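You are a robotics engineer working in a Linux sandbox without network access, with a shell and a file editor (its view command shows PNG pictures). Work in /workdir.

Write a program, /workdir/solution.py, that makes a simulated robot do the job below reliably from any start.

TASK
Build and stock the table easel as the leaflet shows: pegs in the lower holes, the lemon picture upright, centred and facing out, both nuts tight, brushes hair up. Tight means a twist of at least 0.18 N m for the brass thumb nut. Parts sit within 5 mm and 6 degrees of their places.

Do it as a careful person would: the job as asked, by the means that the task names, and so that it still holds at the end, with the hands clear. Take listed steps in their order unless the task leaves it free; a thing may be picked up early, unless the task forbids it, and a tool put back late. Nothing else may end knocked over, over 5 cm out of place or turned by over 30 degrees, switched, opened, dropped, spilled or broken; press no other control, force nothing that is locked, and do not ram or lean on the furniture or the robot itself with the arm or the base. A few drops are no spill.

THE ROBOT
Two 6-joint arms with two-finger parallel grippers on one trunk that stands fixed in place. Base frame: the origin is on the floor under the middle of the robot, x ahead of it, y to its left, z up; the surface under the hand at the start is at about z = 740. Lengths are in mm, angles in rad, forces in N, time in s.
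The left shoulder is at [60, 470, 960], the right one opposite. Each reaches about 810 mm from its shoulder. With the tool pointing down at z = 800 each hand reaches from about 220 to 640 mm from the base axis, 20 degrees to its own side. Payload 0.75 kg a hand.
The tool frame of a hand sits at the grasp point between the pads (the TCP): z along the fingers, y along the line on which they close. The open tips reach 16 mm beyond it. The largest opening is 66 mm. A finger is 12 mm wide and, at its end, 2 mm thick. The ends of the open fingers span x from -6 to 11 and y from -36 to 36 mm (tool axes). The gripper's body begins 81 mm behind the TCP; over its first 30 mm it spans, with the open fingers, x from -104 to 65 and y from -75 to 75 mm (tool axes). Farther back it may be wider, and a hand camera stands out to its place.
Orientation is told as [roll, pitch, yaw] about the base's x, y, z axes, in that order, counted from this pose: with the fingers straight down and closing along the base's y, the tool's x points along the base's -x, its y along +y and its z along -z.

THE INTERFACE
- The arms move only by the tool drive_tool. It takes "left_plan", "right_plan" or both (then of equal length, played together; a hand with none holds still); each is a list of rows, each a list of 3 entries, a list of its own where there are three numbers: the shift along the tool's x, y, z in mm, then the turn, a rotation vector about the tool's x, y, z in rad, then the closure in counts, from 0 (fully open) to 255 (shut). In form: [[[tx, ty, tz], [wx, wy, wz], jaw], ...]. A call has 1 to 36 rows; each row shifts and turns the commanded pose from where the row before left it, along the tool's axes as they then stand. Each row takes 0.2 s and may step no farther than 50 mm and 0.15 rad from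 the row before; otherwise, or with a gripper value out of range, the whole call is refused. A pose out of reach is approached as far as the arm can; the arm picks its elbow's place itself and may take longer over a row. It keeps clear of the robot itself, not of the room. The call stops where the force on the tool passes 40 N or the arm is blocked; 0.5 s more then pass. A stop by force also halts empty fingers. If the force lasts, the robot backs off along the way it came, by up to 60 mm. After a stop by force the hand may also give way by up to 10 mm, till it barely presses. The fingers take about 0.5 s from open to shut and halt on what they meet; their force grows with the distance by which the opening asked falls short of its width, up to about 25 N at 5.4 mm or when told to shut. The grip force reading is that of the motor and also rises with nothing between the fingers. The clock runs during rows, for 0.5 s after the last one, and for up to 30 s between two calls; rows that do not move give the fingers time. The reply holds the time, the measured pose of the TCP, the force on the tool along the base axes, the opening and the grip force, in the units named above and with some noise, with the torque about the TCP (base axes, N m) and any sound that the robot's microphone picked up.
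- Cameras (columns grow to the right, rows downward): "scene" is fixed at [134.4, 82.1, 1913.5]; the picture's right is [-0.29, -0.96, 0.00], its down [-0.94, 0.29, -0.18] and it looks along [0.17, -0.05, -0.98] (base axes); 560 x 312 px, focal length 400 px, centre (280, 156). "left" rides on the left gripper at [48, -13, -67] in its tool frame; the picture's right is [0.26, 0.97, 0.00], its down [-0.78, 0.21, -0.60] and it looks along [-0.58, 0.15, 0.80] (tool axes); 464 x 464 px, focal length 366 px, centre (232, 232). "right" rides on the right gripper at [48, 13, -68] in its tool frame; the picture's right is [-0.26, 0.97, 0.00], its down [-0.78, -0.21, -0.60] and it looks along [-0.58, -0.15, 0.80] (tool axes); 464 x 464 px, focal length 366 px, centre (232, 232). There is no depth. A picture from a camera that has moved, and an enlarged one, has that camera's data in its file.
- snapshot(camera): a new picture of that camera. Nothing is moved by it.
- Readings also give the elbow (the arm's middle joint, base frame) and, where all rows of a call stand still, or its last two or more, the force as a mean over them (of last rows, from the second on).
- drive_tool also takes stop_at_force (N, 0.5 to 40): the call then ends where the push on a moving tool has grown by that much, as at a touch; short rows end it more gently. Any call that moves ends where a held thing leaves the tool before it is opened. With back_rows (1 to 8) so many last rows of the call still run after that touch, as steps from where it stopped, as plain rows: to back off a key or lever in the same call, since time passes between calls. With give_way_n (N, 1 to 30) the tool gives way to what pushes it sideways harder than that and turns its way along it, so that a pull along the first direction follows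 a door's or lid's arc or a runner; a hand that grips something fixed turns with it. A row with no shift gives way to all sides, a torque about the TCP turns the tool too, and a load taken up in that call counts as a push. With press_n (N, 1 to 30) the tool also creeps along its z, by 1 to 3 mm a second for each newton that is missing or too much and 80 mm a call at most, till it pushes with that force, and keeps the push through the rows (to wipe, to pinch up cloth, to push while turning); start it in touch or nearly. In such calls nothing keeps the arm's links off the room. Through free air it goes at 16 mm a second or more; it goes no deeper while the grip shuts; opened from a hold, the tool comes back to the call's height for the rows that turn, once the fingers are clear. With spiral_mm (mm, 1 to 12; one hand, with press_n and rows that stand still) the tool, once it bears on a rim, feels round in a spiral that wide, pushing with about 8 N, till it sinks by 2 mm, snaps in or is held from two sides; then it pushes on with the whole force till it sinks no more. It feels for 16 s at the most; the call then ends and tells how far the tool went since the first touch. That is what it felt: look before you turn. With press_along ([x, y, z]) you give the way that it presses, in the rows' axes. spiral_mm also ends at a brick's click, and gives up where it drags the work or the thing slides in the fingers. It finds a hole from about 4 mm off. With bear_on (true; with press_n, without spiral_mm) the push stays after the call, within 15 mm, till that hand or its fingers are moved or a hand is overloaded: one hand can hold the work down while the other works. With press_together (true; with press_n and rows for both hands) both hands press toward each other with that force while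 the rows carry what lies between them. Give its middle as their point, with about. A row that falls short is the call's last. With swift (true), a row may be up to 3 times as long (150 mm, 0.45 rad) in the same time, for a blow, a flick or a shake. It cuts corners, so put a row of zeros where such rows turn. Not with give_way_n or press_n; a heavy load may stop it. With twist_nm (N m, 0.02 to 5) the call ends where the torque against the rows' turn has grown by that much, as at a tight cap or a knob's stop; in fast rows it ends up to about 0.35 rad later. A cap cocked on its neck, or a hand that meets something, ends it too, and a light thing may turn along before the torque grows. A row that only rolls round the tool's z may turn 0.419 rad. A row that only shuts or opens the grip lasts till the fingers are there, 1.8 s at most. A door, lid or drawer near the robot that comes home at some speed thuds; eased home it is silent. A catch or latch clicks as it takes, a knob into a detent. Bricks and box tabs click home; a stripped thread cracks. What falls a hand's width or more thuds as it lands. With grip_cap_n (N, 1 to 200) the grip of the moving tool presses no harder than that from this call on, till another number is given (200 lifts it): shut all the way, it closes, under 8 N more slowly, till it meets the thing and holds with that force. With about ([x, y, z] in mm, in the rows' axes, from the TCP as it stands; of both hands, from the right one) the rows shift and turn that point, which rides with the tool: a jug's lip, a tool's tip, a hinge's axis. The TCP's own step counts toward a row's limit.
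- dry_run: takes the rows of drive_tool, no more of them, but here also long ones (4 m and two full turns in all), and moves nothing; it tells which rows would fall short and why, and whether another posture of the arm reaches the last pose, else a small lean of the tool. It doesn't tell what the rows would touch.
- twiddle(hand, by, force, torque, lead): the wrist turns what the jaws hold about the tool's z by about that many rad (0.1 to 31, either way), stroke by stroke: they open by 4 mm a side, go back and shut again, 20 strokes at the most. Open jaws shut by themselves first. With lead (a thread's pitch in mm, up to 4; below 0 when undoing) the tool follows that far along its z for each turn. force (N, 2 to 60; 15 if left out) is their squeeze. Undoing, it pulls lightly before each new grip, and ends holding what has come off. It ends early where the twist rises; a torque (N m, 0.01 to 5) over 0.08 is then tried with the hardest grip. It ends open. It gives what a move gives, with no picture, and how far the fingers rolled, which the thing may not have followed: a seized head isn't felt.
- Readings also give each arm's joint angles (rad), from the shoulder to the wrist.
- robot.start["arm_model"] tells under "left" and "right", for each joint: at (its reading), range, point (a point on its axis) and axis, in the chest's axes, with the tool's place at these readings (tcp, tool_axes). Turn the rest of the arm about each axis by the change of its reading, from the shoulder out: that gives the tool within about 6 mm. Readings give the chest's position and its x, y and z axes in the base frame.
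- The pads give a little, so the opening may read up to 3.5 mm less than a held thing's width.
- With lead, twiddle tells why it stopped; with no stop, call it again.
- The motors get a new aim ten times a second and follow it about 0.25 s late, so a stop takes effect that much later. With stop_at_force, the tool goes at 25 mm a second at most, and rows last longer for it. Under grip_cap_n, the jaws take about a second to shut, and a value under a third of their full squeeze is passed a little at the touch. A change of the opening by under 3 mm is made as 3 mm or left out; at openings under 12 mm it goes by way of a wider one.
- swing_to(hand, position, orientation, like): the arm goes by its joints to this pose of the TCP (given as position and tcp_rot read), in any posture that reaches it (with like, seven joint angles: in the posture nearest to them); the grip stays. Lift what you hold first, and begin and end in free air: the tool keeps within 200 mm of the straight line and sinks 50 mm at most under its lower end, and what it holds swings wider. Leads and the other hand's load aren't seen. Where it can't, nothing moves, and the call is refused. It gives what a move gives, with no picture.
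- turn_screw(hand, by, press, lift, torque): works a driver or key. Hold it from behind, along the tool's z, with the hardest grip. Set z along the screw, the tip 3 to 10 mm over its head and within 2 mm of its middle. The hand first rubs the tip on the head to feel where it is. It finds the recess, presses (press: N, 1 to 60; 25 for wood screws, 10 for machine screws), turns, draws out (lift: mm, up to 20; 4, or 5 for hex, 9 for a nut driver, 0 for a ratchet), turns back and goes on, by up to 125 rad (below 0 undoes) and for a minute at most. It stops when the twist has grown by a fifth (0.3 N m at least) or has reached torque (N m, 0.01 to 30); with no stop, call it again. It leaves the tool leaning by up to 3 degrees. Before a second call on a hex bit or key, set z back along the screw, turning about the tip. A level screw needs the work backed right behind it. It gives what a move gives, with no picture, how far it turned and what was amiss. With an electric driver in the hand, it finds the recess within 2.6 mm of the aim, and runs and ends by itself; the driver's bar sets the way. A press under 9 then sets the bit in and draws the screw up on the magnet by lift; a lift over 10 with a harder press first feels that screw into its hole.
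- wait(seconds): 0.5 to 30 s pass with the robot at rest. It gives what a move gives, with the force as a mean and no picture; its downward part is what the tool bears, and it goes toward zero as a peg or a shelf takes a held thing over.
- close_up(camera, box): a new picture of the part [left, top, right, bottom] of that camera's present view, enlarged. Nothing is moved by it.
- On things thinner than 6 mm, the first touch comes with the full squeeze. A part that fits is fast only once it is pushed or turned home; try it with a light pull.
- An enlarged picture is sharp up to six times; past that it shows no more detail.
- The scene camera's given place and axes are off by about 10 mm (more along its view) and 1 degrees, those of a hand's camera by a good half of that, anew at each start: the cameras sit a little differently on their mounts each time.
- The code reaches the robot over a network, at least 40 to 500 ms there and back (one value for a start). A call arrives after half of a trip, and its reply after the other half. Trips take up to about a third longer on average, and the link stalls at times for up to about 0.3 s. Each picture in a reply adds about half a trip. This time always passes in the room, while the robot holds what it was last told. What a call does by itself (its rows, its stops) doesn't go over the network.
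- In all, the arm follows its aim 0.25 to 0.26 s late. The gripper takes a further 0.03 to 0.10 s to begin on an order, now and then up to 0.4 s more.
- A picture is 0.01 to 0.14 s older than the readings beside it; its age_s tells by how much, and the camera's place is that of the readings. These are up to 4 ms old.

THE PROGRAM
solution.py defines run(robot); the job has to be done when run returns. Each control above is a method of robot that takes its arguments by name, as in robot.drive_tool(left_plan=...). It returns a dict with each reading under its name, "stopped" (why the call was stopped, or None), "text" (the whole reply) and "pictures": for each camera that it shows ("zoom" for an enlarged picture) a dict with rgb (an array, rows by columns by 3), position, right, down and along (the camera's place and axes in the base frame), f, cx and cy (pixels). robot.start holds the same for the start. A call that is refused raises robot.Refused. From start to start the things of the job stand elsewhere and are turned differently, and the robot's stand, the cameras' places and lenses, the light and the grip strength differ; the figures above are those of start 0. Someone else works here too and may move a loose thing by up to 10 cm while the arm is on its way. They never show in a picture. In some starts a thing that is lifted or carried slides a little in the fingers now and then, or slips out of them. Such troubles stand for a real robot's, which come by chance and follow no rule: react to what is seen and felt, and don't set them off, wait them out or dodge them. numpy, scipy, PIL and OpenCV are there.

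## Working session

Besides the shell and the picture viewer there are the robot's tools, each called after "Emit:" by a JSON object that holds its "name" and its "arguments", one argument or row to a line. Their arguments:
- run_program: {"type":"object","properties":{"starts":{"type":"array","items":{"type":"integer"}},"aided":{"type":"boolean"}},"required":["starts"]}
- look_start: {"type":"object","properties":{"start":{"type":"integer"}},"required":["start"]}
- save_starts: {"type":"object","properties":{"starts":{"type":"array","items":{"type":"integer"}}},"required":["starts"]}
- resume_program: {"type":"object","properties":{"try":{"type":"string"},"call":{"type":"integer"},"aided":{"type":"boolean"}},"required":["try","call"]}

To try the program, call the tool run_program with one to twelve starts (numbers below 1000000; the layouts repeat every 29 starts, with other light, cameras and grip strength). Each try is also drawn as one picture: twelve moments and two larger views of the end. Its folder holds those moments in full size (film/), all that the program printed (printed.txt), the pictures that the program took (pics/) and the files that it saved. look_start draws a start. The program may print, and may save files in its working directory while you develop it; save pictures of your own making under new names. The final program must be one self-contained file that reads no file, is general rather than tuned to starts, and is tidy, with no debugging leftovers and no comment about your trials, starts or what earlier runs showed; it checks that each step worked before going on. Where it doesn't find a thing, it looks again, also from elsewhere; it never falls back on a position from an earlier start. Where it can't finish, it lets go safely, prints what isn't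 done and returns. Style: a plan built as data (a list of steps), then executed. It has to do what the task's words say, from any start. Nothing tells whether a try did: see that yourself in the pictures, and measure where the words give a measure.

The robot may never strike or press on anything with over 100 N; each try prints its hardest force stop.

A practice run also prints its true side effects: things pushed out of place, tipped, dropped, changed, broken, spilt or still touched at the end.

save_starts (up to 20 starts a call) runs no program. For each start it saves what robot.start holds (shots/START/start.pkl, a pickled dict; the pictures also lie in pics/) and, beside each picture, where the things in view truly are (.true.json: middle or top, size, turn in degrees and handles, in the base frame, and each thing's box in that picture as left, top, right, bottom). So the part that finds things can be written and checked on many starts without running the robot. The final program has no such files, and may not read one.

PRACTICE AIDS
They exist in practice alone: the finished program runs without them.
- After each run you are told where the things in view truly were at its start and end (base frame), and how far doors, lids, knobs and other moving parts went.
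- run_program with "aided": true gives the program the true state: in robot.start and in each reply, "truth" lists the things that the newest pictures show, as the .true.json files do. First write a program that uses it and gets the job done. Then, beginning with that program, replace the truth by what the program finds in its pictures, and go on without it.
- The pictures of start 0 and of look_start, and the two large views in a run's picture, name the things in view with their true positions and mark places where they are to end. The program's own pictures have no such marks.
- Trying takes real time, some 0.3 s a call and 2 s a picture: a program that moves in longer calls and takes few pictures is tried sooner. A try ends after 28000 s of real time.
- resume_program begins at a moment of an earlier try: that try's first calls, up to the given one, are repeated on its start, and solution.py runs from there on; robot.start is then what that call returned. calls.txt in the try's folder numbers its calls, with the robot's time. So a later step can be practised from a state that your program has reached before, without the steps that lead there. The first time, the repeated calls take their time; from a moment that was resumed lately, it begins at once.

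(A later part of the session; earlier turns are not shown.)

```bash
cd /workdir; cat src/k_nudge.py src/l_plan.py
```

```text
# ---------------------------------------------------------------- nudging things into their places

FINGERTIPS = np.array([3.7, 0.0, 16.0])
NOSE = np.vstack([box((-5.2, 5.2), (-1.5, 1.5), (0,)), box((-8, 8), (-5, 5), (-8,))])


def touching(tools, point, way):
    """Tool poses shifted so that the shut fingers, going along a way, just touch a point."""
    tools, lead = tools.copy(), (way @ tools[..., :3, :3] @ NOSE.T).max(-1)
    tools[..., :3, 3] = point - lead[..., None] * way - tools[..., :3, :3] @ FINGERTIPS
    return tools


def nudging_postures(arm, start, end, way):
    """Pairs of postures, the easiest first, in which shut fingers push along a way at two points."""
    angles = arm.world.random.uniform((-np.pi, 0, -np.pi), (np.pi, 1.5, np.pi), (3000, 3))
    tools = swing(Z, way) @ hinge(2, angles[:, 0]) @ hinge(1, angles[:, 1]) @ hinge(2, angles[:, 2])
    pairs = np.stack([inverse(arm.side, touching(tools, point, way)) for point in (start, end)], 1)
    room = slack(pairs).min(1)
    order = np.argsort(-np.minimum(room, 0.3) - 0.4 * np.minimum(np.cos(angles[:, 1]), 0.8))
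    return pairs[order[room[order] > 0.05][:400]]


class Nudging:
    """Shut fingers push a thing that is more than FINE mm out of its place back there, and FIRM mm beyond where it
    meets a stop. Each kind tells by its line which spot is pushed, where that is to go, and along which way."""
    FINE, FIRM = 2.5, 3.0
    DISTANCES, SLANTS, FACING = (280, 460), (0.5, 1.5), (0.5, 1.0)

    def __init__(self, world, step):
        self.world, self.step, self.thing = world, step, world[step.thing]
        self.things = [world[name] for name in ('base', *step.posts, 'ledge', step.thing)]

    @property
    def easel(self):
        return self.world['base'].T @ EASEL

    @property
    def offset(self):
        spot, goal, way = self.line()
        return (goal - spot) @ way

    def loosen(self):
        self.thing.play = self.thing.covariance([0.5, 3, 1, 0.006, 0.025, 0.01], self.thing.T)
        self.thing.loosen()

    def watch(self, arm):
        world, around = self.world, self.thing.middle + box(*[(-40, 40)] * 3)
        pictures = [world.picture(arm.camera)]
        if self.thing.shape.radius < 40:
            pictures.append(world.picture(arm.camera, around))
        seen = world.study(pictures, self.things)[self.thing]
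        note('  nudge sees', seen, [each.quality for each in self.things], self.offset, gap(self.step.home(world), self.thing.T) * (1, 1, 1, 57, 57, 57))
        return any(seen)

    def view(self):
        """Measures the thing from the front."""
        world = self.world
        self.loosen()
        for side in (1, 1, -1, 1):
            arm = nearer_arm(world, side * self.thing.middle)
            postures = viewpoints(arm, self.thing.middle, self.DISTANCES, self.SLANTS, 12000)
            facing = (forward(arm.side, postures) @ arm.camera.local)[:, :3, 2] @ self.easel[:3, 0]
            postures = postures[(facing > self.FACING[0]) & (facing < self.FACING[1])]
            if take_best_view(arm, postures, self.thing, {world['base']: self.line()[0]}) and self.watch(arm):
                return
        raise Trouble(f'the {self.thing.name} is not seen on the easel')

    def approach(self):
        """Brings the shut fingers of the handier arm before the spot."""
        world, (spot, goal, way) = self.world, self.line()
        for arm in sorted(world.arms, key=lambda arm: norm(shoulder(arm.side) - spot + 400 * way)):
            pairs = nudging_postures(arm, spot - 16 * way, goal, way)
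            pairs = pairs[arm_clearance(arm, pairs[:, 1], world.placed([self.thing]), 0) > 2]
            park(world.other(arm))
            arm.open(0)
            if reach_any(arm, pairs[arm_clearance(arm, pairs[:, 0], world.obstacles(arm), 0) > 8, 0], 8):
                return arm
        raise Trouble(f'the {self.thing.name} cannot be pushed')

    def push(self, beyond):
        arm, way = self.approach(), self.line()[2]
        start = arm.T
        self.watch(arm)
        spot, goal, _ = self.line()
        arm.settle(touching(start, spot - 4 * way, way), -7 * way)
        note('  nudge', arm.name, start[:3, 2] @ way, 'from', spot, 'to', goal, gap(arm.T, touching(start, spot - 4 * way, way)), arm.wrench[0])
        arm.go(touching(start, goal + beyond * way, way), 2, touching=True)
        note('  pushed', gap(arm.T, touching(start, goal, way))[:3] @ arm.T[:3, :3].T @ self.easel[:3, :3], arm.wrench[0])
        arm.go(start, 6)
        self.thing.local = inv(self.thing.parent.T) @ self.step.home(self.world)
        self.world['base'].loosen(0.3)

    def run(self):
        self.view()
        for more in (1, 1.5, 2):
            if self.offset > self.FINE:
                self.push(more * self.FIRM)
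                self.view()
        if self.offset > self.FINE + 1.5:
            raise Trouble(f'the {self.thing.name} does not go to its place')


class Leaning(Nudging):
    """The canvas may stay standing on the ledge instead of falling back, and would then bar the clamp."""

    def line(self):
        spot, way = move(self.thing.T, (-8, 0, 115)), self.easel[:3, 0]
        posts = np.mean(self.step.on_posts(self.world, 115)[1], 0)
        return spot, spot + ((posts - spot) @ way - 23) * way, way


class Centring(Nudging):
    """The canvas creeps along the ledge while the nuts are turned."""
    FINE, FIRM = 2.2, 0.0

    def line(self):
        off = np.mean([move(inv(middle), self.thing.middle)[1] for middle in (self.world['ledge'].T, self.easel)])
        spot, way = move(self.thing.T, (-1, np.sign(off) * 90, 50)), -np.sign(off) * self.easel[:3, 1]
        return spot, spot + abs(off) * way, way


class Homing(Nudging):
    """A peg may work its way out while the nuts are turned, and then droops under the ledge."""
    FINE, FIRM = 3.0, 3.5
    DISTANCES, SLANTS, FACING = (170, 300), (1.05, 1.55), (0.4, 0.85)

    def line(self):
        return move(self.thing.T, 46 * Z), move(self.step.home(self.world), 46 * Z), self.easel[:3, 0]

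    def loosen(self):
        peg, ledge, base = self.thing, self.world['ledge'], self.world['base']
        droop = self.easel @ shift(-7, self.step.place[1, 3], PEG_HOLE - 70)
        peg.put(nudge(droop, -0.07 * np.eye(6)[4]) @ inv(droop) @ self.step.home(self.world),
                [2.5, 0.5, 0.7, 0.001, 0.09, 0.07], base, droop)
        peg.play = peg.covariance([3, 0.5, 0.7, 0.001, 0.06, 0.05], droop)
        ledge.play = ledge.covariance([0.5, 0.3, 1.2, 0.008, 0.015, 0.004], ledge.T)
        ledge.loosen()


# ---------------------------------------------------------------- the plan

BOTH, FLAT, RAIL_TOP = tuple(POSTS), np.eye(4), POST_LENGTH + 13.1
PEG_PLACES = {name: shift(11, y, PEG_HOLE) @ turn(Y, -np.pi / 2) for name, y in POSTS.items()}
WELL_PLACES = {colour: shift(*at, PLATE_Z + 1) for colour, at in WELLS.items()}
CANVAS_PLACE = shift(-15.5, 0, 76.5)
PEGS_HOME = [Step(peg, Homing, EASEL, PEG_PLACES[post], posts=(post,)) for peg, post in zip(('peg 1', 'peg 2'), BOTH)]
PLAN = [
    Step('upright 1', Fitting, EASEL, shift(0, -70, 0), SOCKET_DEPTH + 15, SOCKET_DEPTH, 0.9),
    Step('upright 2', Fitting, EASEL, shift(0, 70, 0), SOCKET_DEPTH + 15, SOCKET_DEPTH, 0.9),
    Step('peg 1', Fitting, EASEL, PEG_PLACES['upright 1'], 35, 18, 0.9, BOTH[:1], out=(-1, 0, 0)),
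    Step('peg 2', Fitting, EASEL, PEG_PLACES['upright 2'], 35, 18, 0.9, BOTH[1:], out=(-1, 0, 0)),
    Step('ledge', Fitting, EASEL, shift(0, 0, 62.3), STUD_TOP - 50, POST_LENGTH - 62.3, 1.3, BOTH),
    Step('canvas', Fitting, EASEL, CANVAS_PLACE, 25, 7, 1.8, BOTH, out=(-0.25, 0, 1), slant=0.14),
    Step('canvas', Leaning, EASEL, CANVAS_PLACE, posts=BOTH),
    Step('clamp', Fitting, EASEL, shift(0, 0, 198), STUD_TOP - 186, POST_LENGTH - 206, 1.3, BOTH),
    Step('rail', Fitting, EASEL, shift(0, 0, POST_LENGTH), 38, STUD_TOP - POST_LENGTH, 0.9, BOTH),
    Step('nut 1', Threading, EASEL, shift(0, -70, RAIL_TOP), 27, 12.2, 0.6, BOTH[:1], stroke=0.5),
    Step('nut 1', Tightening, EASEL, shift(0, -70, RAIL_TOP), 27, 12.2, 0.6, BOTH[:1]),
    Step('nut 2', Threading, EASEL, shift(0, 70, RAIL_TOP), 27, 12.2, 0.6, BOTH[1:], stroke=0.5),
    Step('nut 2', Tightening, EASEL, shift(0, 70, RAIL_TOP), 27, 12.2, 0.6, BOTH[1:]),
    *PEGS_HOME,
    Step('canvas', Centring, EASEL, CANVAS_PLACE, posts=BOTH),
    Step('green pot', Fitting, FLAT, WELL_PLACES['green'], 34, 19, 0.9),
    Step('yellow pot', Fitting, FLAT, WELL_PLACES['yellow'], 34, 19, 0.9),
    Step('cup', Fitting, FLAT, WELL_PLACES['teal'], 34, 19, 1.5),
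    Step('red brush', Fitting, FLAT, WELL_PLACES['red'], 34, 19, 1.5, lean=16),
    Step('blue brush', Fitting, FLAT, WELL_PLACES['blue'], 34, 19, 1.5, lean=16),
    *PEGS_HOME]
FITTINGS = [step for step in PLAN if issubclass(step.skill, Fitting)]
TWINS = {'upright 1': 'upright 2', 'peg 1': 'peg 2', 'nut 1': 'nut 2'}
MIDDLE = (-150, 150)
FAULTS = (Trouble, ArithmeticError, LookupError, ValueError)


def imagined(world, moves=()):
    """A copy of the world in which some things have been moved."""
    dream = copy.deepcopy(world, {id(world.robot): world.robot})
    for name, T in moves:
        dream.relocate(dream[name], T)
    return dream


def rehearse(dream, last=None):
    """Goes through the plan in an imagined world; gives the steps whose things cannot be fetched."""
    blocked = []
    for step in FITTINGS[:last]:
        if step.thing not in dream.done:
            if plan_fetch(dream, dream[step.thing], step.target(dream)).cost >= LAST_RESORT:
                blocked.append(step.thing)
            dream.relocate(dream[step.thing], step.home(dream))
    return blocked


def deal_twins(world):
    """Gives like things to those of their places that are reached more easily."""
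    dream = imagined(world)
    for step, following in zip(FITTINGS, FITTINGS[1:]):
        if TWINS.get(step.thing) == following.thing and step.thing not in world.done:
            costs = np.array([[min(plan_fetch(dream, dream[one.thing], other.target(dream)).cost, 50)
                               for other in (step, following)] for one in (step, following)])
            note('twins', step.thing, costs.ravel())
            if costs.trace() > costs[::-1].trace() + 0.5:
                for each in (world, dream):
                    each.swap(step.thing, following.thing)
        if step.thing not in world.done:
            dream.relocate(dream[step.thing], step.home(dream))


def loose_neighbours(world, thing):
    """The things of the job that still lie about and may bar the way to a thing, the likeliest first."""
    others = [world[step.thing] for step in FITTINGS if step.thing not in world.done and step.thing != thing.name]
    apart = {other: norm(other.middle - thing.middle) - other.shape.radius for other in others if other.found}
    return [other for other in sorted(apart, key=apart.get)[:3] if apart[other] < thing.shape.radius + 150]


def clearings(world, thing):
    """Carries, of a thing, of its neighbours or of the base, that may make it easier to fetch."""
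    for each in [thing] + loose_neighbours(world, thing):
        ys = (-800, world['base'].T[1, 3] - 330) if each.kind == 'canvas' else MIDDLE if each is thing else (-500, 600)
        for carry in plan_moves(world, each, ys)[:4]:
            yield each, carry
    for carry in plan_pulls(world):
        yield world['base'], carry


def grasp_cost(world, name):
    return min(link(reach, reach).cost for reach in pickers(world, world[name]))


def unblocking(world, blocked, name):
    """A thing and a carry of it after which fewer things are blocked, or else the named one can be moved."""
    order, best, least = [step.thing for step in FITTINGS], None, min(grasp_cost(world, name) - 20, 200)
    for thing, carry in clearings(world, world[name]):
        dream = imagined(world, [(thing.name, carry.target.T)])
        last = max(order.index(name), order.index(thing.name)) + 1 if thing.name in order else None
        cost = grasp_cost(dream, name)
        if set(rehearse(dream, last)) <= set(blocked) - {name}:
            return thing, carry
        if cost < least:
            best, least = (thing, carry), cost
    return best


def make_room(world):
    """Moves what would be out of reach, or in the way, when the easel stands."""
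    for arm in world.arms:
        if arm.load:
            put_aside(arm)
    for thing in world.things.values():
        find_again(world, thing)
    blocked = rehearse(imagined(world))
    note('blocked', blocked)
    for name in 2 * blocked:
        found = name in blocked and unblocking(world, blocked, name)
        if found:
            bring(*found)
            blocked = rehearse(imagined(world))
            note('blocked', blocked)
    deal_twins(world)


def bring(thing, carry):
    if thing.kind == 'base':
        return pull(thing, carry)
    take(thing, carry)
    set_down(carry.arm, carry.target)


def clear_the_way(world, thing, target):
    """Moves a thing that cannot be fetched as it lies, or one that bars the way to it."""
    for moved, carry in clearings(world, thing):
        dream = imagined(world, [(moved.name, carry.target.T)])
        if plan_fetch(dream, dream[thing.name], target).cost < np.inf:
            return bring(moved, carry)
    for place in free_places(world, thing, 3, MIDDLE):
        carry = plan_fetch(world, thing, on_table(place))
        if carry.cost < np.inf:
            return bring(thing, carry)
    if thing.parent is None:
        thing.lose()
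    raise Trouble(f'there is no way to grasp the {thing.name}')


def fetch(world, step):
    """Gets a thing into a hand that can take it to its place; after setbacks, by a new grasp."""
    thing, anew = world[step.thing], world.setbacks % 3 == 2
    for _ in range(7):
        for needed in (world['base'], thing):
            find_again(world, needed)
        arm, target = world.holder_of(thing), step.target(world)
        if arm and not anew and Reach(arm, thing, target, held=True).station(0).cost < np.inf:
            return arm
        carry, anew = plan_fetch(world, thing, target), False
        if carry.target is target:
            take(thing, carry)
        elif carry.cost < np.inf:
            bring(thing, carry)
        elif arm:
            put_aside(arm)
        else:
            clear_the_way(world, thing, target)
        note(world)
    raise Trouble(f'the {thing.name} could not be got hold of')


def put_aside(arm):
    places = [on_table(T) for T in free_places(arm.world, arm.load, 60, (-500, 500))]
    set_down(arm, min(places, key=lambda place: Reach(arm, arm.load, place, turns=12, held=True).station(0).cost))


def recover(world):
    """Notes what a hand has lost, and opens the empty hands."""
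    for arm in world.arms:
        if arm.load:
            arm.send([arm.sent] * 3)
        if arm.load and arm.width < 3:
            print(f'the {arm.load.name} has slipped out of the hand')
            arm.load.lose()
            arm.load = None
        if not arm.load and arm.width < 10:
            arm.open(40)


def persist(world, what, action):
    """Does something, and after a setback does it again from how things then are."""
    for world.setbacks in range(9):
        try:
            return action()
        except (*FAULTS, world.robot.Refused) as trouble:
            print(f'{what}: {trouble}')
            note('TROUBLE', trouble, '' if isinstance(trouble, Trouble) else __import__('traceback').format_exc())
            recover(world)
    raise Trouble(f'{what}: given up')


def carry_out(world, step):
    persist(world, step.thing, lambda: step.skill(world, step).run())
    world.done.append(step.thing)


def inspect(world):
    """Looks at the easel from several sides; gives the steps whose things are not seen in their places."""
    base, seen = world['base'], set()
    things = [base] + [world[step.thing] for step in FITTINGS]
    for side in (1, -1, -1, 1):
        if len(seen) < len(things):
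            unseen = next(thing for thing in things if thing not in seen)
            arm = nearer_arm(world, side * Y)
            postures = viewpoints(arm, (unseen.middle + world['canvas'].middle) / 2, (300, 460), (0.4, 1.4), 4000)
            if reach_any(arm, postures):
                for thing in things:
                    thing.loosen(0.3)
                seen.update(thing for thing, shown in world.look(arm.camera, things).items() if shown)
                note('unseen', [thing.name for thing in things if thing not in seen])
    return [step for step in FITTINGS if not step.sits(world, 5)]


def let_go(world):
    """Puts down what a hand still holds, and takes both hands away."""
    for arm in sorted(world.arms, key=lambda arm: arm.load is None):
        try:
            if arm.load:
                put_aside(arm)
            park(arm)
        except (*FAULTS, world.robot.Refused) as trouble:
            print(trouble)
            withdraw(arm, WIDEST) if arm.load else None


def run(robot):
    world = World(robot)
    try:
        survey(world)
        persist(world, 'making room', lambda: make_room(world))
        for step in PLAN:
            carry_out(world, step)
        for step in inspect(world):
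            print(f'Not done: the {step.thing} has left its place')
    except (*FAULTS, robot.Refused) as trouble:
        print(f'{trouble}. Not done:', ', '.join(dict.fromkeys(step.thing for step in PLAN[len(world.done):])))
    let_go(world)
```

```bash
cd /workdir; cat src/i_skills.py; cat build.py harness.py dev.py
```

```text
# ---------------------------------------------------------------- taking things and leaving them

GRIPS = {'peg': 20, 'cup': 10, 'yellow pot': 15, 'green pot': 15, 'red brush': 15, 'blue brush': 15}


def raised(T, height):
    return shift(0, 0, height) @ T


def travel_to(arm, tool):
    q = inverse(arm.side, tool)
    if slack(q) < -0.05:
        raise Trouble(f'the {arm.name} arm does not reach there')
    travel(arm, q)


def hold(arm, thing, grasp):
    """Lets a thing ride on the tool, centred and squared up by the fingers."""
    step, pad = gap(arm.T, thing.T @ grasp) * (1, 0, 1, 0, 1, 0), arm.T @ shift(PAD)
    thing.put(nudge(arm.T, step) @ inv(grasp), [2, 1.5, 2, 0.03, 0.05, 0.03], arm.joints, pad)
    arm.load, thing.handled = thing, True
    thing.play = thing.covariance([4, 0.5, 4, 0.03, 0.1, 0.03], pad)


def see_load(arm):
    """Measures how a thing sits in the hand."""
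    for share in (2, 3, 0):
        seen = arm.world.look(arm.camera, [arm.load])[arm.load]
        note('held', seen, arm.load.quality, arm.width, gap(inv(arm.load.local), arm.grasp) * (1, 1, 1, 57, 57, 57))
        if seen is not False:
            break
        arm.load.loosen(share)


def withdraw(arm, opening):
    arm.load = None
    arm.open(opening)
    arm.go(backed(arm.T, RETREAT), 20)


def close_on(thing, carry):
    """Looks at a thing from nearer and nearer and shuts a hand on it; gives the grasp."""
    arm, world, pick, planned = carry.arm, carry.arm.world, carry.pick, thing.T
    giver, grasp = world.holder_of(thing), inv(planned) @ pick.tool
    approach = forked(pick.lean) @ grasp
    note('take', thing.name, arm.name, carry.cost, 'lean', pick.lean, 'open', pick.opening, 'pad', move(grasp, PAD), 'along', grasp[:3, 2], carry.target.kind)
    arm.grasp = grasp  # note
    if not giver:
        park(world.other(arm))
    arm.open(pick.opening)
    travel_to(arm, backed(planned @ approach, HOVER))
    seen = scan(arm).get(thing)
    note('hover', seen, thing.quality, thing.found and gap(planned, thing.T))
    if giver and not seen:
        thing.loosen(2)
        see_load(giver)
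        seen = scan(arm).get(thing)
    if not seen and world.setbacks and thing.found and thing.parent is None:
        thing.lose()
    if not seen or np.abs(thing.T @ approach - planned @ approach).max() > 15:
        raise Trouble(f'the {thing.name} is not where it was')
    arm.go(backed(thing.T @ approach, 25), 20)
    seen = world.look(arm.camera, [thing])
    note('near', seen[thing], thing.quality, gap(planned, thing.T))
    if seen[thing] is False and thing.quality < 0.35:
        arm.go(backed(arm.T, HOVER - 25), 20)
        raise Trouble(f'the {thing.name} is not where it was')
    arm.settle(thing.T @ approach, -6 * arm.T[:3, 2])
    note('at', gap(arm.T, thing.T @ approach))
    if pick.lean:
        arm.go(thing.T @ tipped(pick.lean) @ grasp, 4)
        arm.shut(6)
    arm.shut(GRIPS.get(thing.kind, 200))
    note('shut', arm.width, carry.width, gap(arm.T, thing.T @ tipped(pick.lean) @ grasp))
    if not -5 < arm.width - carry.width < 2.5:
        withdraw(arm, pick.opening)
        raise Trouble(f'the {thing.name} was not grasped well')
    return grasp


def take(thing, carry):
    """Grasps a thing, from where it rests or from the other hand, and lifts it."""
    arm, world, lean = carry.arm, carry.arm.world, carry.pick.lean
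    giver, lying, grasp = world.holder_of(thing), thing.parent is None, close_on(thing, carry)
    world.relocate(thing, thing.T @ tipped(lean))
    hold(arm, thing, grasp)
    if giver:
        withdraw(giver, giver.width + 20)
    elif lying:
        arm.go(shift(35 * (thing.T[:3, 2] if lean else Z)) @ arm.T, 10)
    see_load(arm)


def pull(base, carry):
    """Slides the base over the table, and measures where it has got to."""
    arm, tool = carry.arm, carry.target.T @ close_on(base, carry)
    base.put(carry.target.T, flat_doubt(6, 0.04))
    arm.world.pulled = True
    try:
        arm.go(tool, 4, touching=True)
        note('pulled', gap(arm.T, tool), arm.wrench[0])
        arm.go(shift(tool[:3, 3] - arm.T[:3, 3]) @ tool, 2, touching=True)
    finally:
        withdraw(arm, carry.pick.opening)
    if not sum(bool(scan_from(arm, base.middle, (330, 480)).get(base)) for _ in range(3)):
        base.lose()
        sweep(arm.world, [base], base.last_seen)
    note('base at', gap(carry.target.T, base.T))


def set_down(arm, target):
    """Brings what a hand holds to a place on the table, or holds it out for the other hand."""
    world, thing, station = arm.world, arm.load, station_for(arm, target)
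    park(world.other(arm))
    if target.kind == 'aloft':
        travel_to(arm, station.tool)
        see_load(arm)
        return
    spot = station.tool @ thing.local
    spot = raised(spot, TABLE_Z - thing.shape.bottom(spot))
    travel_to(arm, raised(station.tool, 30))
    scan(arm)
    arm.settle(raised(spot, 4) @ inv(thing.local), 6 * Z)
    arm.go(raised(spot, -1.5) @ inv(thing.local), 2, touching=True)
    note('down', gap(thing.T, spot))
    spot[:2, 3] = thing.T[:2, 3]
    thing.put(spot, [2, 2, 0.2, 0.003, 0.003, 0.03])
    thing.play = None
    withdraw(arm, station.opening)
    seen = scan(arm)
    note('left', seen.get(thing), thing.quality, thing.found and gap(thing.T, spot))


# ---------------------------------------------------------------- fitting things in

@dataclass
class Step:
    """A thing, the skill that fits it, and its place in a frame on the base. It is free at clear mm out of its
    place, meets the base or the posts at entry mm, and may then be off sideways by the leeway. It is brought
    in leaning forward by the slant and then turned by the stroke, and may end up askew by lean degrees."""
    thing: str
    skill: type
    frame: np.ndarray
    place: np.ndarray
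    clear: float = 0.0
    entry: float = 0.0
    leeway: float = 0.0
    posts: tuple = ()
    out: tuple = (0, 0, 1)
    slant: float = 0.0
    stroke: float = 0.0
    lean: float = 5.5

    def way(self, world):
        return (world['base'].T @ self.frame)[:3, :3] @ unit(self.out)

    def on_posts(self, world, lift):
        """Where the posts pass the thing when it is that far out: as they should stand, and as they do."""
        height = min(self.place[2, 3] + lift * self.out[2], STUD_TOP)
        return (np.array([move(world['base'].T @ EASEL, (0, POSTS[name], height)) for name in self.posts]),
                np.array([move(world[name].T, height * Z) for name in self.posts]))

    def aim(self, world, lift=0.0, drawn=0.7):
        """The thing's pose on its way in. The posts have play, and a thing that slides on them draws them upright."""
        T = shift(lift * self.way(world)) @ world['base'].T @ self.frame @ self.place @ turn(Y, -self.slant)
        if not self.posts:
            return T
        ideal, actual = self.on_posts(world, lift)
        actual += (ideal - actual) * np.clip((self.entry - 20 - lift) / 30, 0, drawn)
        if len(self.posts) > 1:
            twist = swing(ideal[1] - ideal[0], actual[1] - actual[0])
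        else:
            twist = swing((world['base'].T @ EASEL)[:3, 2], world[self.posts[0]].T[:3, 2])
        return shift(actual.mean(0)) @ twist @ shift(-ideal.mean(0)) @ T

    def lift(self, world):
        """How far the thing is out of its place, along its way in."""
        return (world[self.thing].T[:3, 3] - self.aim(world)[:3, 3]) @ self.way(world)

    def home(self, world):
        return self.aim(world) @ turn(Y, self.slant)

    def mouths(self, world, lift):
        """The things that it goes into or onto, each with the point where it meets them."""
        if not self.posts:
            return {world['base']: self.aim(world, max(lift, self.entry))[:3, 3]}
        return dict(zip([world[name] for name in self.posts], self.on_posts(world, lift)[1]))

    def target(self, world):
        way = unit(self.aim(world, self.clear)[:3, 3] - self.aim(world)[:3, 3])
        return Target(self.aim(world), way, self.clear, stroke=self.stroke)

    def sits(self, world, within=4.5):
        """Whether the thing is in its place."""
        thing = world[self.thing]
        homes = self.aim(world, drawn=0) @ turn(Y, self.slant) @ symmetries(thing.shape, 180)
        lean = np.degrees(Rotation.from_matrix((inv(thing.T) @ homes)[:, :3, :3]).magnitude().min())
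        note('astray', thing.name, (thing.T[:3, 3] - homes[0, :3, 3]) @ (world['base'].T @ self.frame)[:3, :3], lean)
        return norm(thing.T[:3, 3] - homes[0, :3, 3]) < within and lean < self.lean


def foresee(observer, q, thing, mouths):
    """How well a thing's place against some mouths would be known after a look from a posture."""
    world, belief, joints = observer.world, observer.world.belief, observer.joints
    before = belief.state()
    joints.moved(q - joints.errors[0])
    for each in [thing, *mouths]:
        line = outline(world.lenses[observer.name], observer.camera.T, each.shape, each.T, world.backdrop([each]), 100)
        if line and len(line.slopes) > 25:
            information = line.slopes.T @ line.weights(np.ones(len(line.slopes))) @ line.slopes
            belief.P = belief.narrowed(relative(each, observer.camera), information)
    slopes = np.vstack([(adjoint(shift(-point)) @ (thing.slopes() - host.slopes()))[:3] for host, point in mouths.items()])
    variance = np.sum(slopes @ belief.P * slopes) / len(mouths)
    belief.restore(before)
    return np.sqrt(variance)


def take_best_view(observer, postures, thing, mouths, beside=()):
    """Takes a camera to that posture from which it sees most of a thing at some mouths and is not in the way."""
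    obstacles = observer.world.obstacles(observer)
    if observer.width < 50 and arm_clearance(observer, observer.q[None], obstacles, WIDEST)[0] > 5:
        observer.open(WIDEST)
    postures = postures[:200][arm_clearance(observer, postures[:200], obstacles + list(beside)) > 20][:30]
    doubts = [foresee(observer, q, thing, mouths) for q in postures]
    note('views', len(postures), np.sort(doubts)[:4])
    return reach_any(observer, postures[np.argsort(doubts)], 15)


class Fitting:
    """One hand brings a thing into its place while the other hand's camera watches."""

    def __init__(self, world, step):
        self.world, self.step, self.thing, self.arm = world, step, world[step.thing], fetch(world, step)
        self.observer, target = world.other(self.arm), step.target(world)
        station = station_for(self.arm, target)
        self.opening, self.spin = station.opening, inv(target.T) @ station.tool @ self.thing.local
        self.things = [self.thing, *step.mouths(self.world, 0)] + [self.world['base']] * bool(step.posts)

    def tool(self, lift):
        return self.step.aim(self.world, lift) @ self.spin @ inv(self.thing.local)

    @property
    def lift(self):
        return self.step.lift(self.world)

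    def miss(self):
        """How far the thing is off its way in, sideways at the mouths and in its turn."""
        error = self.step.aim(self.world, self.lift) @ self.spin @ inv(self.thing.T)
        points = np.array(list(self.step.mouths(self.world, self.lift).values()))
        tilt = norm(Rotation.from_matrix(error[:3, :3]).as_rotvec())
        return max(norm(move(error, points) - points).max(), tilt * 20)

    def room_needed(self):
        return [part for lift in np.linspace(0, self.step.clear, 5) for part in hand_at(self.arm, self.tool(lift), WIDEST)]

    def post_observer(self):
        mouths = self.step.mouths(self.world, self.lift)
        postures = viewpoints(self.observer, np.mean(list(mouths.values()), 0), (160, 400), (0.2, 1.6), 8000)
        if not take_best_view(self.observer, postures, self.thing, mouths, self.room_needed()):
            raise Trouble(f'the {self.thing.name} cannot be watched')

    def watch(self, wide=False):
        """Measures the thing and what it goes onto with both cameras. True if the observer saw the thing."""
        world, camera = self.world, self.observer.camera
        mouths = self.step.mouths(world, max(self.lift, 0)).values()
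        pictures = [world.picture(camera)] if wide else []
        pictures += [world.picture(camera, point + box(*[(-28, 28)] * 3)) for point in mouths]
        seen = world.study(pictures + [world.picture(self.arm.camera)], self.things[::-1])
        note('watch lift %.1f miss %.2f' % (self.lift, self.miss()), self.report(), [each.quality for each in self.things], ''.join({True: '+', False: 'x', None: '-'}[s] for s in seen[self.thing]))
        return any(seen[self.thing][:-1])

    def report(self):  # note
        return gap(self.step.aim(self.world, self.lift), self.thing.T @ inv(self.spin)) * (1, 1, 1, 57, 57, 57)  # note

    def watch_anew(self):
        for _ in range(3):
            self.post_observer()
            if self.watch(wide=True):
                return True
            self.thing.loosen()
        return False

    def align(self):
        """Brings the thing just short of the mouths."""
        for _ in range(4):
            self.arm.run_up(self.tool(self.step.entry + 2.5), 7 * self.step.way(self.world))
            if self.miss() < self.step.leeway:
                break
        note('  align', _ + 1, self.lift, self.miss())

    def push(self, lift, pace=4.0):
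        self.arm.go(self.tool(lift), pace, touching=True)
        note('push', lift, self.lift, self.arm.excess() * 1000)
        for each in self.things:
            each.loosen(0.2 if each in (self.thing, self.world['base']) else 1)

    def bear_on(self):
        self.push(self.step.entry - 5.5, 2)

    def enter(self):
        """Tries the thing against the mouths until it goes in a little."""
        for attempt in range(9):
            self.align()
            if (attempt % 3 == 2 or not self.watch()) and not self.watch_anew():
                break
            if self.miss() > self.step.leeway:
                self.align()
            self.bear_on()
            if self.lift < self.step.entry - 3:
                self.watch()
                if self.lift < self.step.entry - 2.5:
                    return True
        return False

    def sink(self):
        """Moves the thing along its way in, piece by piece. False if it gets stuck."""
        stalls, piece = 0, 14
        while self.lift > 1.2 and stalls < (3 if self.lift > 2.2 else 1):
            before = self.lift
            self.push(max(before - piece, -2))
            if not self.watch(wide=True):
                self.watch_anew()
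            stalls, piece = (stalls + 1, 7) if self.lift > before - 1 else (0, 28)
        return self.lift < 3

    def begin(self):
        """Brings the thing before its place, unless it is on its way in already."""
        if self.miss() > 5 or self.lift > self.step.clear:
            park(self.observer)
            travel_to(self.arm, self.tool(self.step.clear))
            self.thing.loosen(0.3)
            self.world.look(self.arm.camera, self.things)
        if not self.watch_anew():
            raise Trouble(f'the {self.thing.name} is not seen in the hand')

    def rest(self):
        thing, slant = self.thing, self.step.slant
        thing.put(thing.T @ turn(Y, slant), doubt(1, 0.015), self.world['base'])
        thing.play = thing.covariance([0.3, 0.3, 0.1, 0.008, 0.008 + slant / 3, 0.015], shift(move(thing.T, 18 * Z)))
        if self.step.posts:
            thing.play += thing.covariance([0, 0, 0, 0.006, 0.008, 0], self.world['base'].T @ EASEL @ shift(18 * Z))

    def leave(self):
        self.rest()
        withdraw(self.arm, self.opening)
        if not self.watch(wide=True) and not self.watch_anew():
            self.thing.lose()
            raise Trouble(f'the {self.thing.name} is not seen in its place')

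    def check(self):
        if not self.step.sits(self.world, 4.5 + 2.5 * (self.thing.kind == 'canvas')):
            raise Trouble(f'the {self.thing.name} does not sit in its place')

    def run(self):
        self.begin()
        try:
            if not ((self.lift < self.step.entry - 3 or self.enter()) and self.sink()):
                raise Trouble(f'the {self.thing.name} does not go in')
        except Trouble:
            self.arm.go(self.tool(self.step.clear), 6, touching=True)
            raise
        self.leave()
        self.check()
import glob,sys,re
def text(dev=True):
    s=''.join(open(f).read() for f in sorted(glob.glob('/workdir/src/[a-y]_*.py')))
    if dev:return s+'\n\ndef note(*a):\n    pass\n'
    return ''.join(l for l in s.splitlines(True) if not re.match(r'\s*note\(',l) and not l.rstrip().endswith('# note'))
if __name__=='__main__':
    open('/workdir/lib.py','w').write(text())
    if sys.argv[1:]==['dev']:open('/workdir/solution.py','w').write("import sys\nsys.path.insert(0,'/workdir')\nfrom dev import run\n")
    if sys.argv[1:]==['final']:open('/workdir/solution.py','w').write(text(False))
import os
os.environ.setdefault('OMP_NUM_THREADS','1');os.environ.setdefault('OPENBLAS_NUM_THREADS','1')
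import pickle,time,glob,traceback,json,resource,lib
from lib import *
np.set_printoptions(precision=2,suppress=True,linewidth=220)
S={'calls':0,'pics':0,'reply':None,'log':None,'rows':0}
def fmt(a):
    if isinstance(a,(float,np.floating)):return '%.2f'%a
    if isinstance(a,(list,tuple)):return '['+' '.join(map(fmt,a))+']'
    if isinstance(a,np.ndarray) and a.ndim==1:return '('+' '.join(map(fmt,a))+')'
    return '-' if a is None else str(a)
def note(*a):
    if isinstance(a[0],World):return checkpoint(a[0],len(a[0].done))
    print(f"c{S['calls']} p{S['pics']}",*map(fmt,a),file=S['log'],flush=True)
lib.note=note
def key(r):return '%.1f_%s'%(r['time'],'_'.join('%.2f'%x for x in (r['left_joint angles'][0],r['right_joint angles'][0])))
class Counting:
    def __init__(s,robot):s.r=robot;s.start=robot.start;s.Refused=robot.Refused
    def __getattr__(s,n):
        def f(**k):
            if time.time()-S['t0']>S.get('limit',6000):raise TimeoutError('watchdog')
            r=getattr(s.r,n)(**k);S['calls']+=1;S['pics']+=n in('snapshot','close_up');S['rows']+=len(k.get('left_plan',k.get('right_plan',[])))
            if 'left_joint angles' in r:S['reply']=r
            if r.get('truth'):S['truth']=r['truth']
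            if r.get('stopped'):note('STOP',r['stopped'])
            if r.get('sound') or 'sound' in r['text'] or 'hear' in r['text']:note('SOUND',[l for l in r['text'].splitlines() if 'sound' in l or 'hear' in l])
            return r
        return f
def save_rec():
    if S.get('rec'):pickle.dump((S['reckey'],S['rec']),open(f"rec{S['recname']}.pkl",'wb'))
def checkpoint(w,tag,extra=None):
    w.call('wait',seconds=0.5);r=w.robot;w.robot=None
    pickle.dump((w,tag,extra,{k:S[k] for k in('calls','pics','rows')}),open(f"/workdir/ck/{key(S['reply'])}.pkl",'wb'));w.robot=r
    if 'rec' in S:save_rec();S['rec']=[];S['reckey']=key(S['reply']);S['recname']=S['calls']
    note('CHECKPOINT',tag,'t=%.1f'%S['reply']['time'],key(S['reply']),'rows',S['rows'],'wall %.0f cpu %.0f mb %d'%(time.time()-S['t0'],time.process_time(),resource.getrusage(0).ru_maxrss/1000))
def load(k):
    w,tag,extra,s=pickle.load(open(f'/workdir/ck/{k}.pkl','rb'))
    for t in w.things.values():t.shape=SHAPES[t.kind];t.last_up=getattr(t,'last_up',Z);t.turned=getattr(t,'turned',0.)
    if not hasattr(w,'setbacks'):w.setbacks=0
    if not hasattr(w,'pulled'):w.pulled=False
    if not hasattr(w,'done'):w.done=[p.thing for p in PLAN[:tag]]
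    return w,tag,extra,s
def begin(robot):
    S['log']=open('log.txt','w');S['t0']=time.time();robot=Counting(robot)
    if robot.start['time']<5:return World(robot),None,None
    k=key(robot.start);t=float(k.split('_')[0])
    ks=[os.path.basename(f)[:-4] for f in glob.glob('/workdir/ck/*_'+k.split('_',1)[1]+'.pkl')]
    w,tag,extra,s=load(min(ks,key=lambda x:abs(float(x.split('_')[0])-t)));w.robot=robot;S['calls']=s['calls'];S['reply']=robot.start
    return w,tag,extra
def overlay(w,picture,things,name):
    im=np.ascontiguousarray(picture.rgb[...,::-1]).copy()
    for t in things:
        if not t.found:continue
        line=outline(picture,picture.camera.T,t.shape,t.T,w.backdrop([t]))
        if line is None:continue
        e,c=find_edges(picture,line,3)
        for p,ee,cc in zip(line.pixels[::2],e[::2],c[::2]):
            cv2.circle(im,tuple(np.rint(p*8).astype(int)),7,(0,255,0) if cc>.3 and abs(ee)<2*line.grain else (255,0,0) if cc>.3 else (0,0,255),-1,cv2.LINE_AA,3)
    os.makedirs('ov',exist_ok=True);cv2.imwrite(f'ov_{name}.jpg',im)
study0=World.study
def study(w,pictures,things):
    things=list(things)
    if 'rec' in S:S['rec'].append(dict(call=S['calls'],q=[a.joints.reading.copy() for a in w.arms],width=[a.width for a in w.arms],pics=[(p.camera.name,cv2.imencode('.png',p.rgb,[cv2.IMWRITE_PNG_COMPRESSION,1])[1],p.focal,p.centre+0.5) for p in pictures],things=[t.name for t in things],truth=S.get('truth')))
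    r=study0(w,pictures,things)
    for k,p in enumerate(pictures):overlay(w,p,things,'%04d'%(S['calls']-len(pictures)+1+k))
    return r
if not os.environ.get('NOOV'):World.study=study
def force(arm):
    r=S['reply'];return np.array(r[arm.name+'_force']),arm.excess()*1000
KIND={'base':'easel base','upright':'easel upright','peg':'ledge peg','ledge':'canvas ledge','canvas':'small lemon canvas','clamp':'canvas clamp','rail':'easel head rail','nut':'brass thumb nut','cup':'teal water cup','yellow pot':'little yellow pot','green pot':'little green pot','red brush':'short red brush','blue brush':'short blue brush','holder':'canvas holder','rack':'peg holder'}
def true_of(t):
    tr=S.get('truth') or []
    c=[np.array(x['centre'],float) for x in tr if x['name']==KIND.get(t.kind)]
    return min(c,key=lambda p:norm(p-t.middle)) if c else None
from harness import *
def tr(t):
    c=[x for x in S.get('truth') or [] if t.found and x['name']==KIND[t.kind] and norm(np.array(x['centre'])-t.middle)<40]
    return [(x['centre'],x['yaw']) for x in c]
def run(robot):
    w,tag,f=begin(robot)
    try:
        try:
            if tag is None:survey(w)
            S['rec']=[];note(w)
            if not getattr(w,'roomy',0):persist(w,'room',lambda:make_room(w));w.roomy=1;note(w)
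            if os.path.exists('/workdir/hook.py'):exec(open('/workdir/hook.py').read())
            for k,step in enumerate(PLAN):
                if k<len(w.done):continue
                note('STEP',step.thing,step.skill.__name__)
                carry_out(w,step)
                note('truth',tr(w[step.thing]),tr(w['canvas']),tr(w['base']));note(w)
            for step in inspect(w):print('ASTRAY',step.thing)
            note('FINISHED')
        except Trouble as e:
            note('GAVE UP',e);print('GAVE UP',e)
        let_go(w)
    except Exception as e:
        note(traceback.format_exc());print('CRASH',repr(e))
    save_rec();note('END wall %.0f cpu %.0f'%(time.time()-S['t0'],time.process_time()))
```

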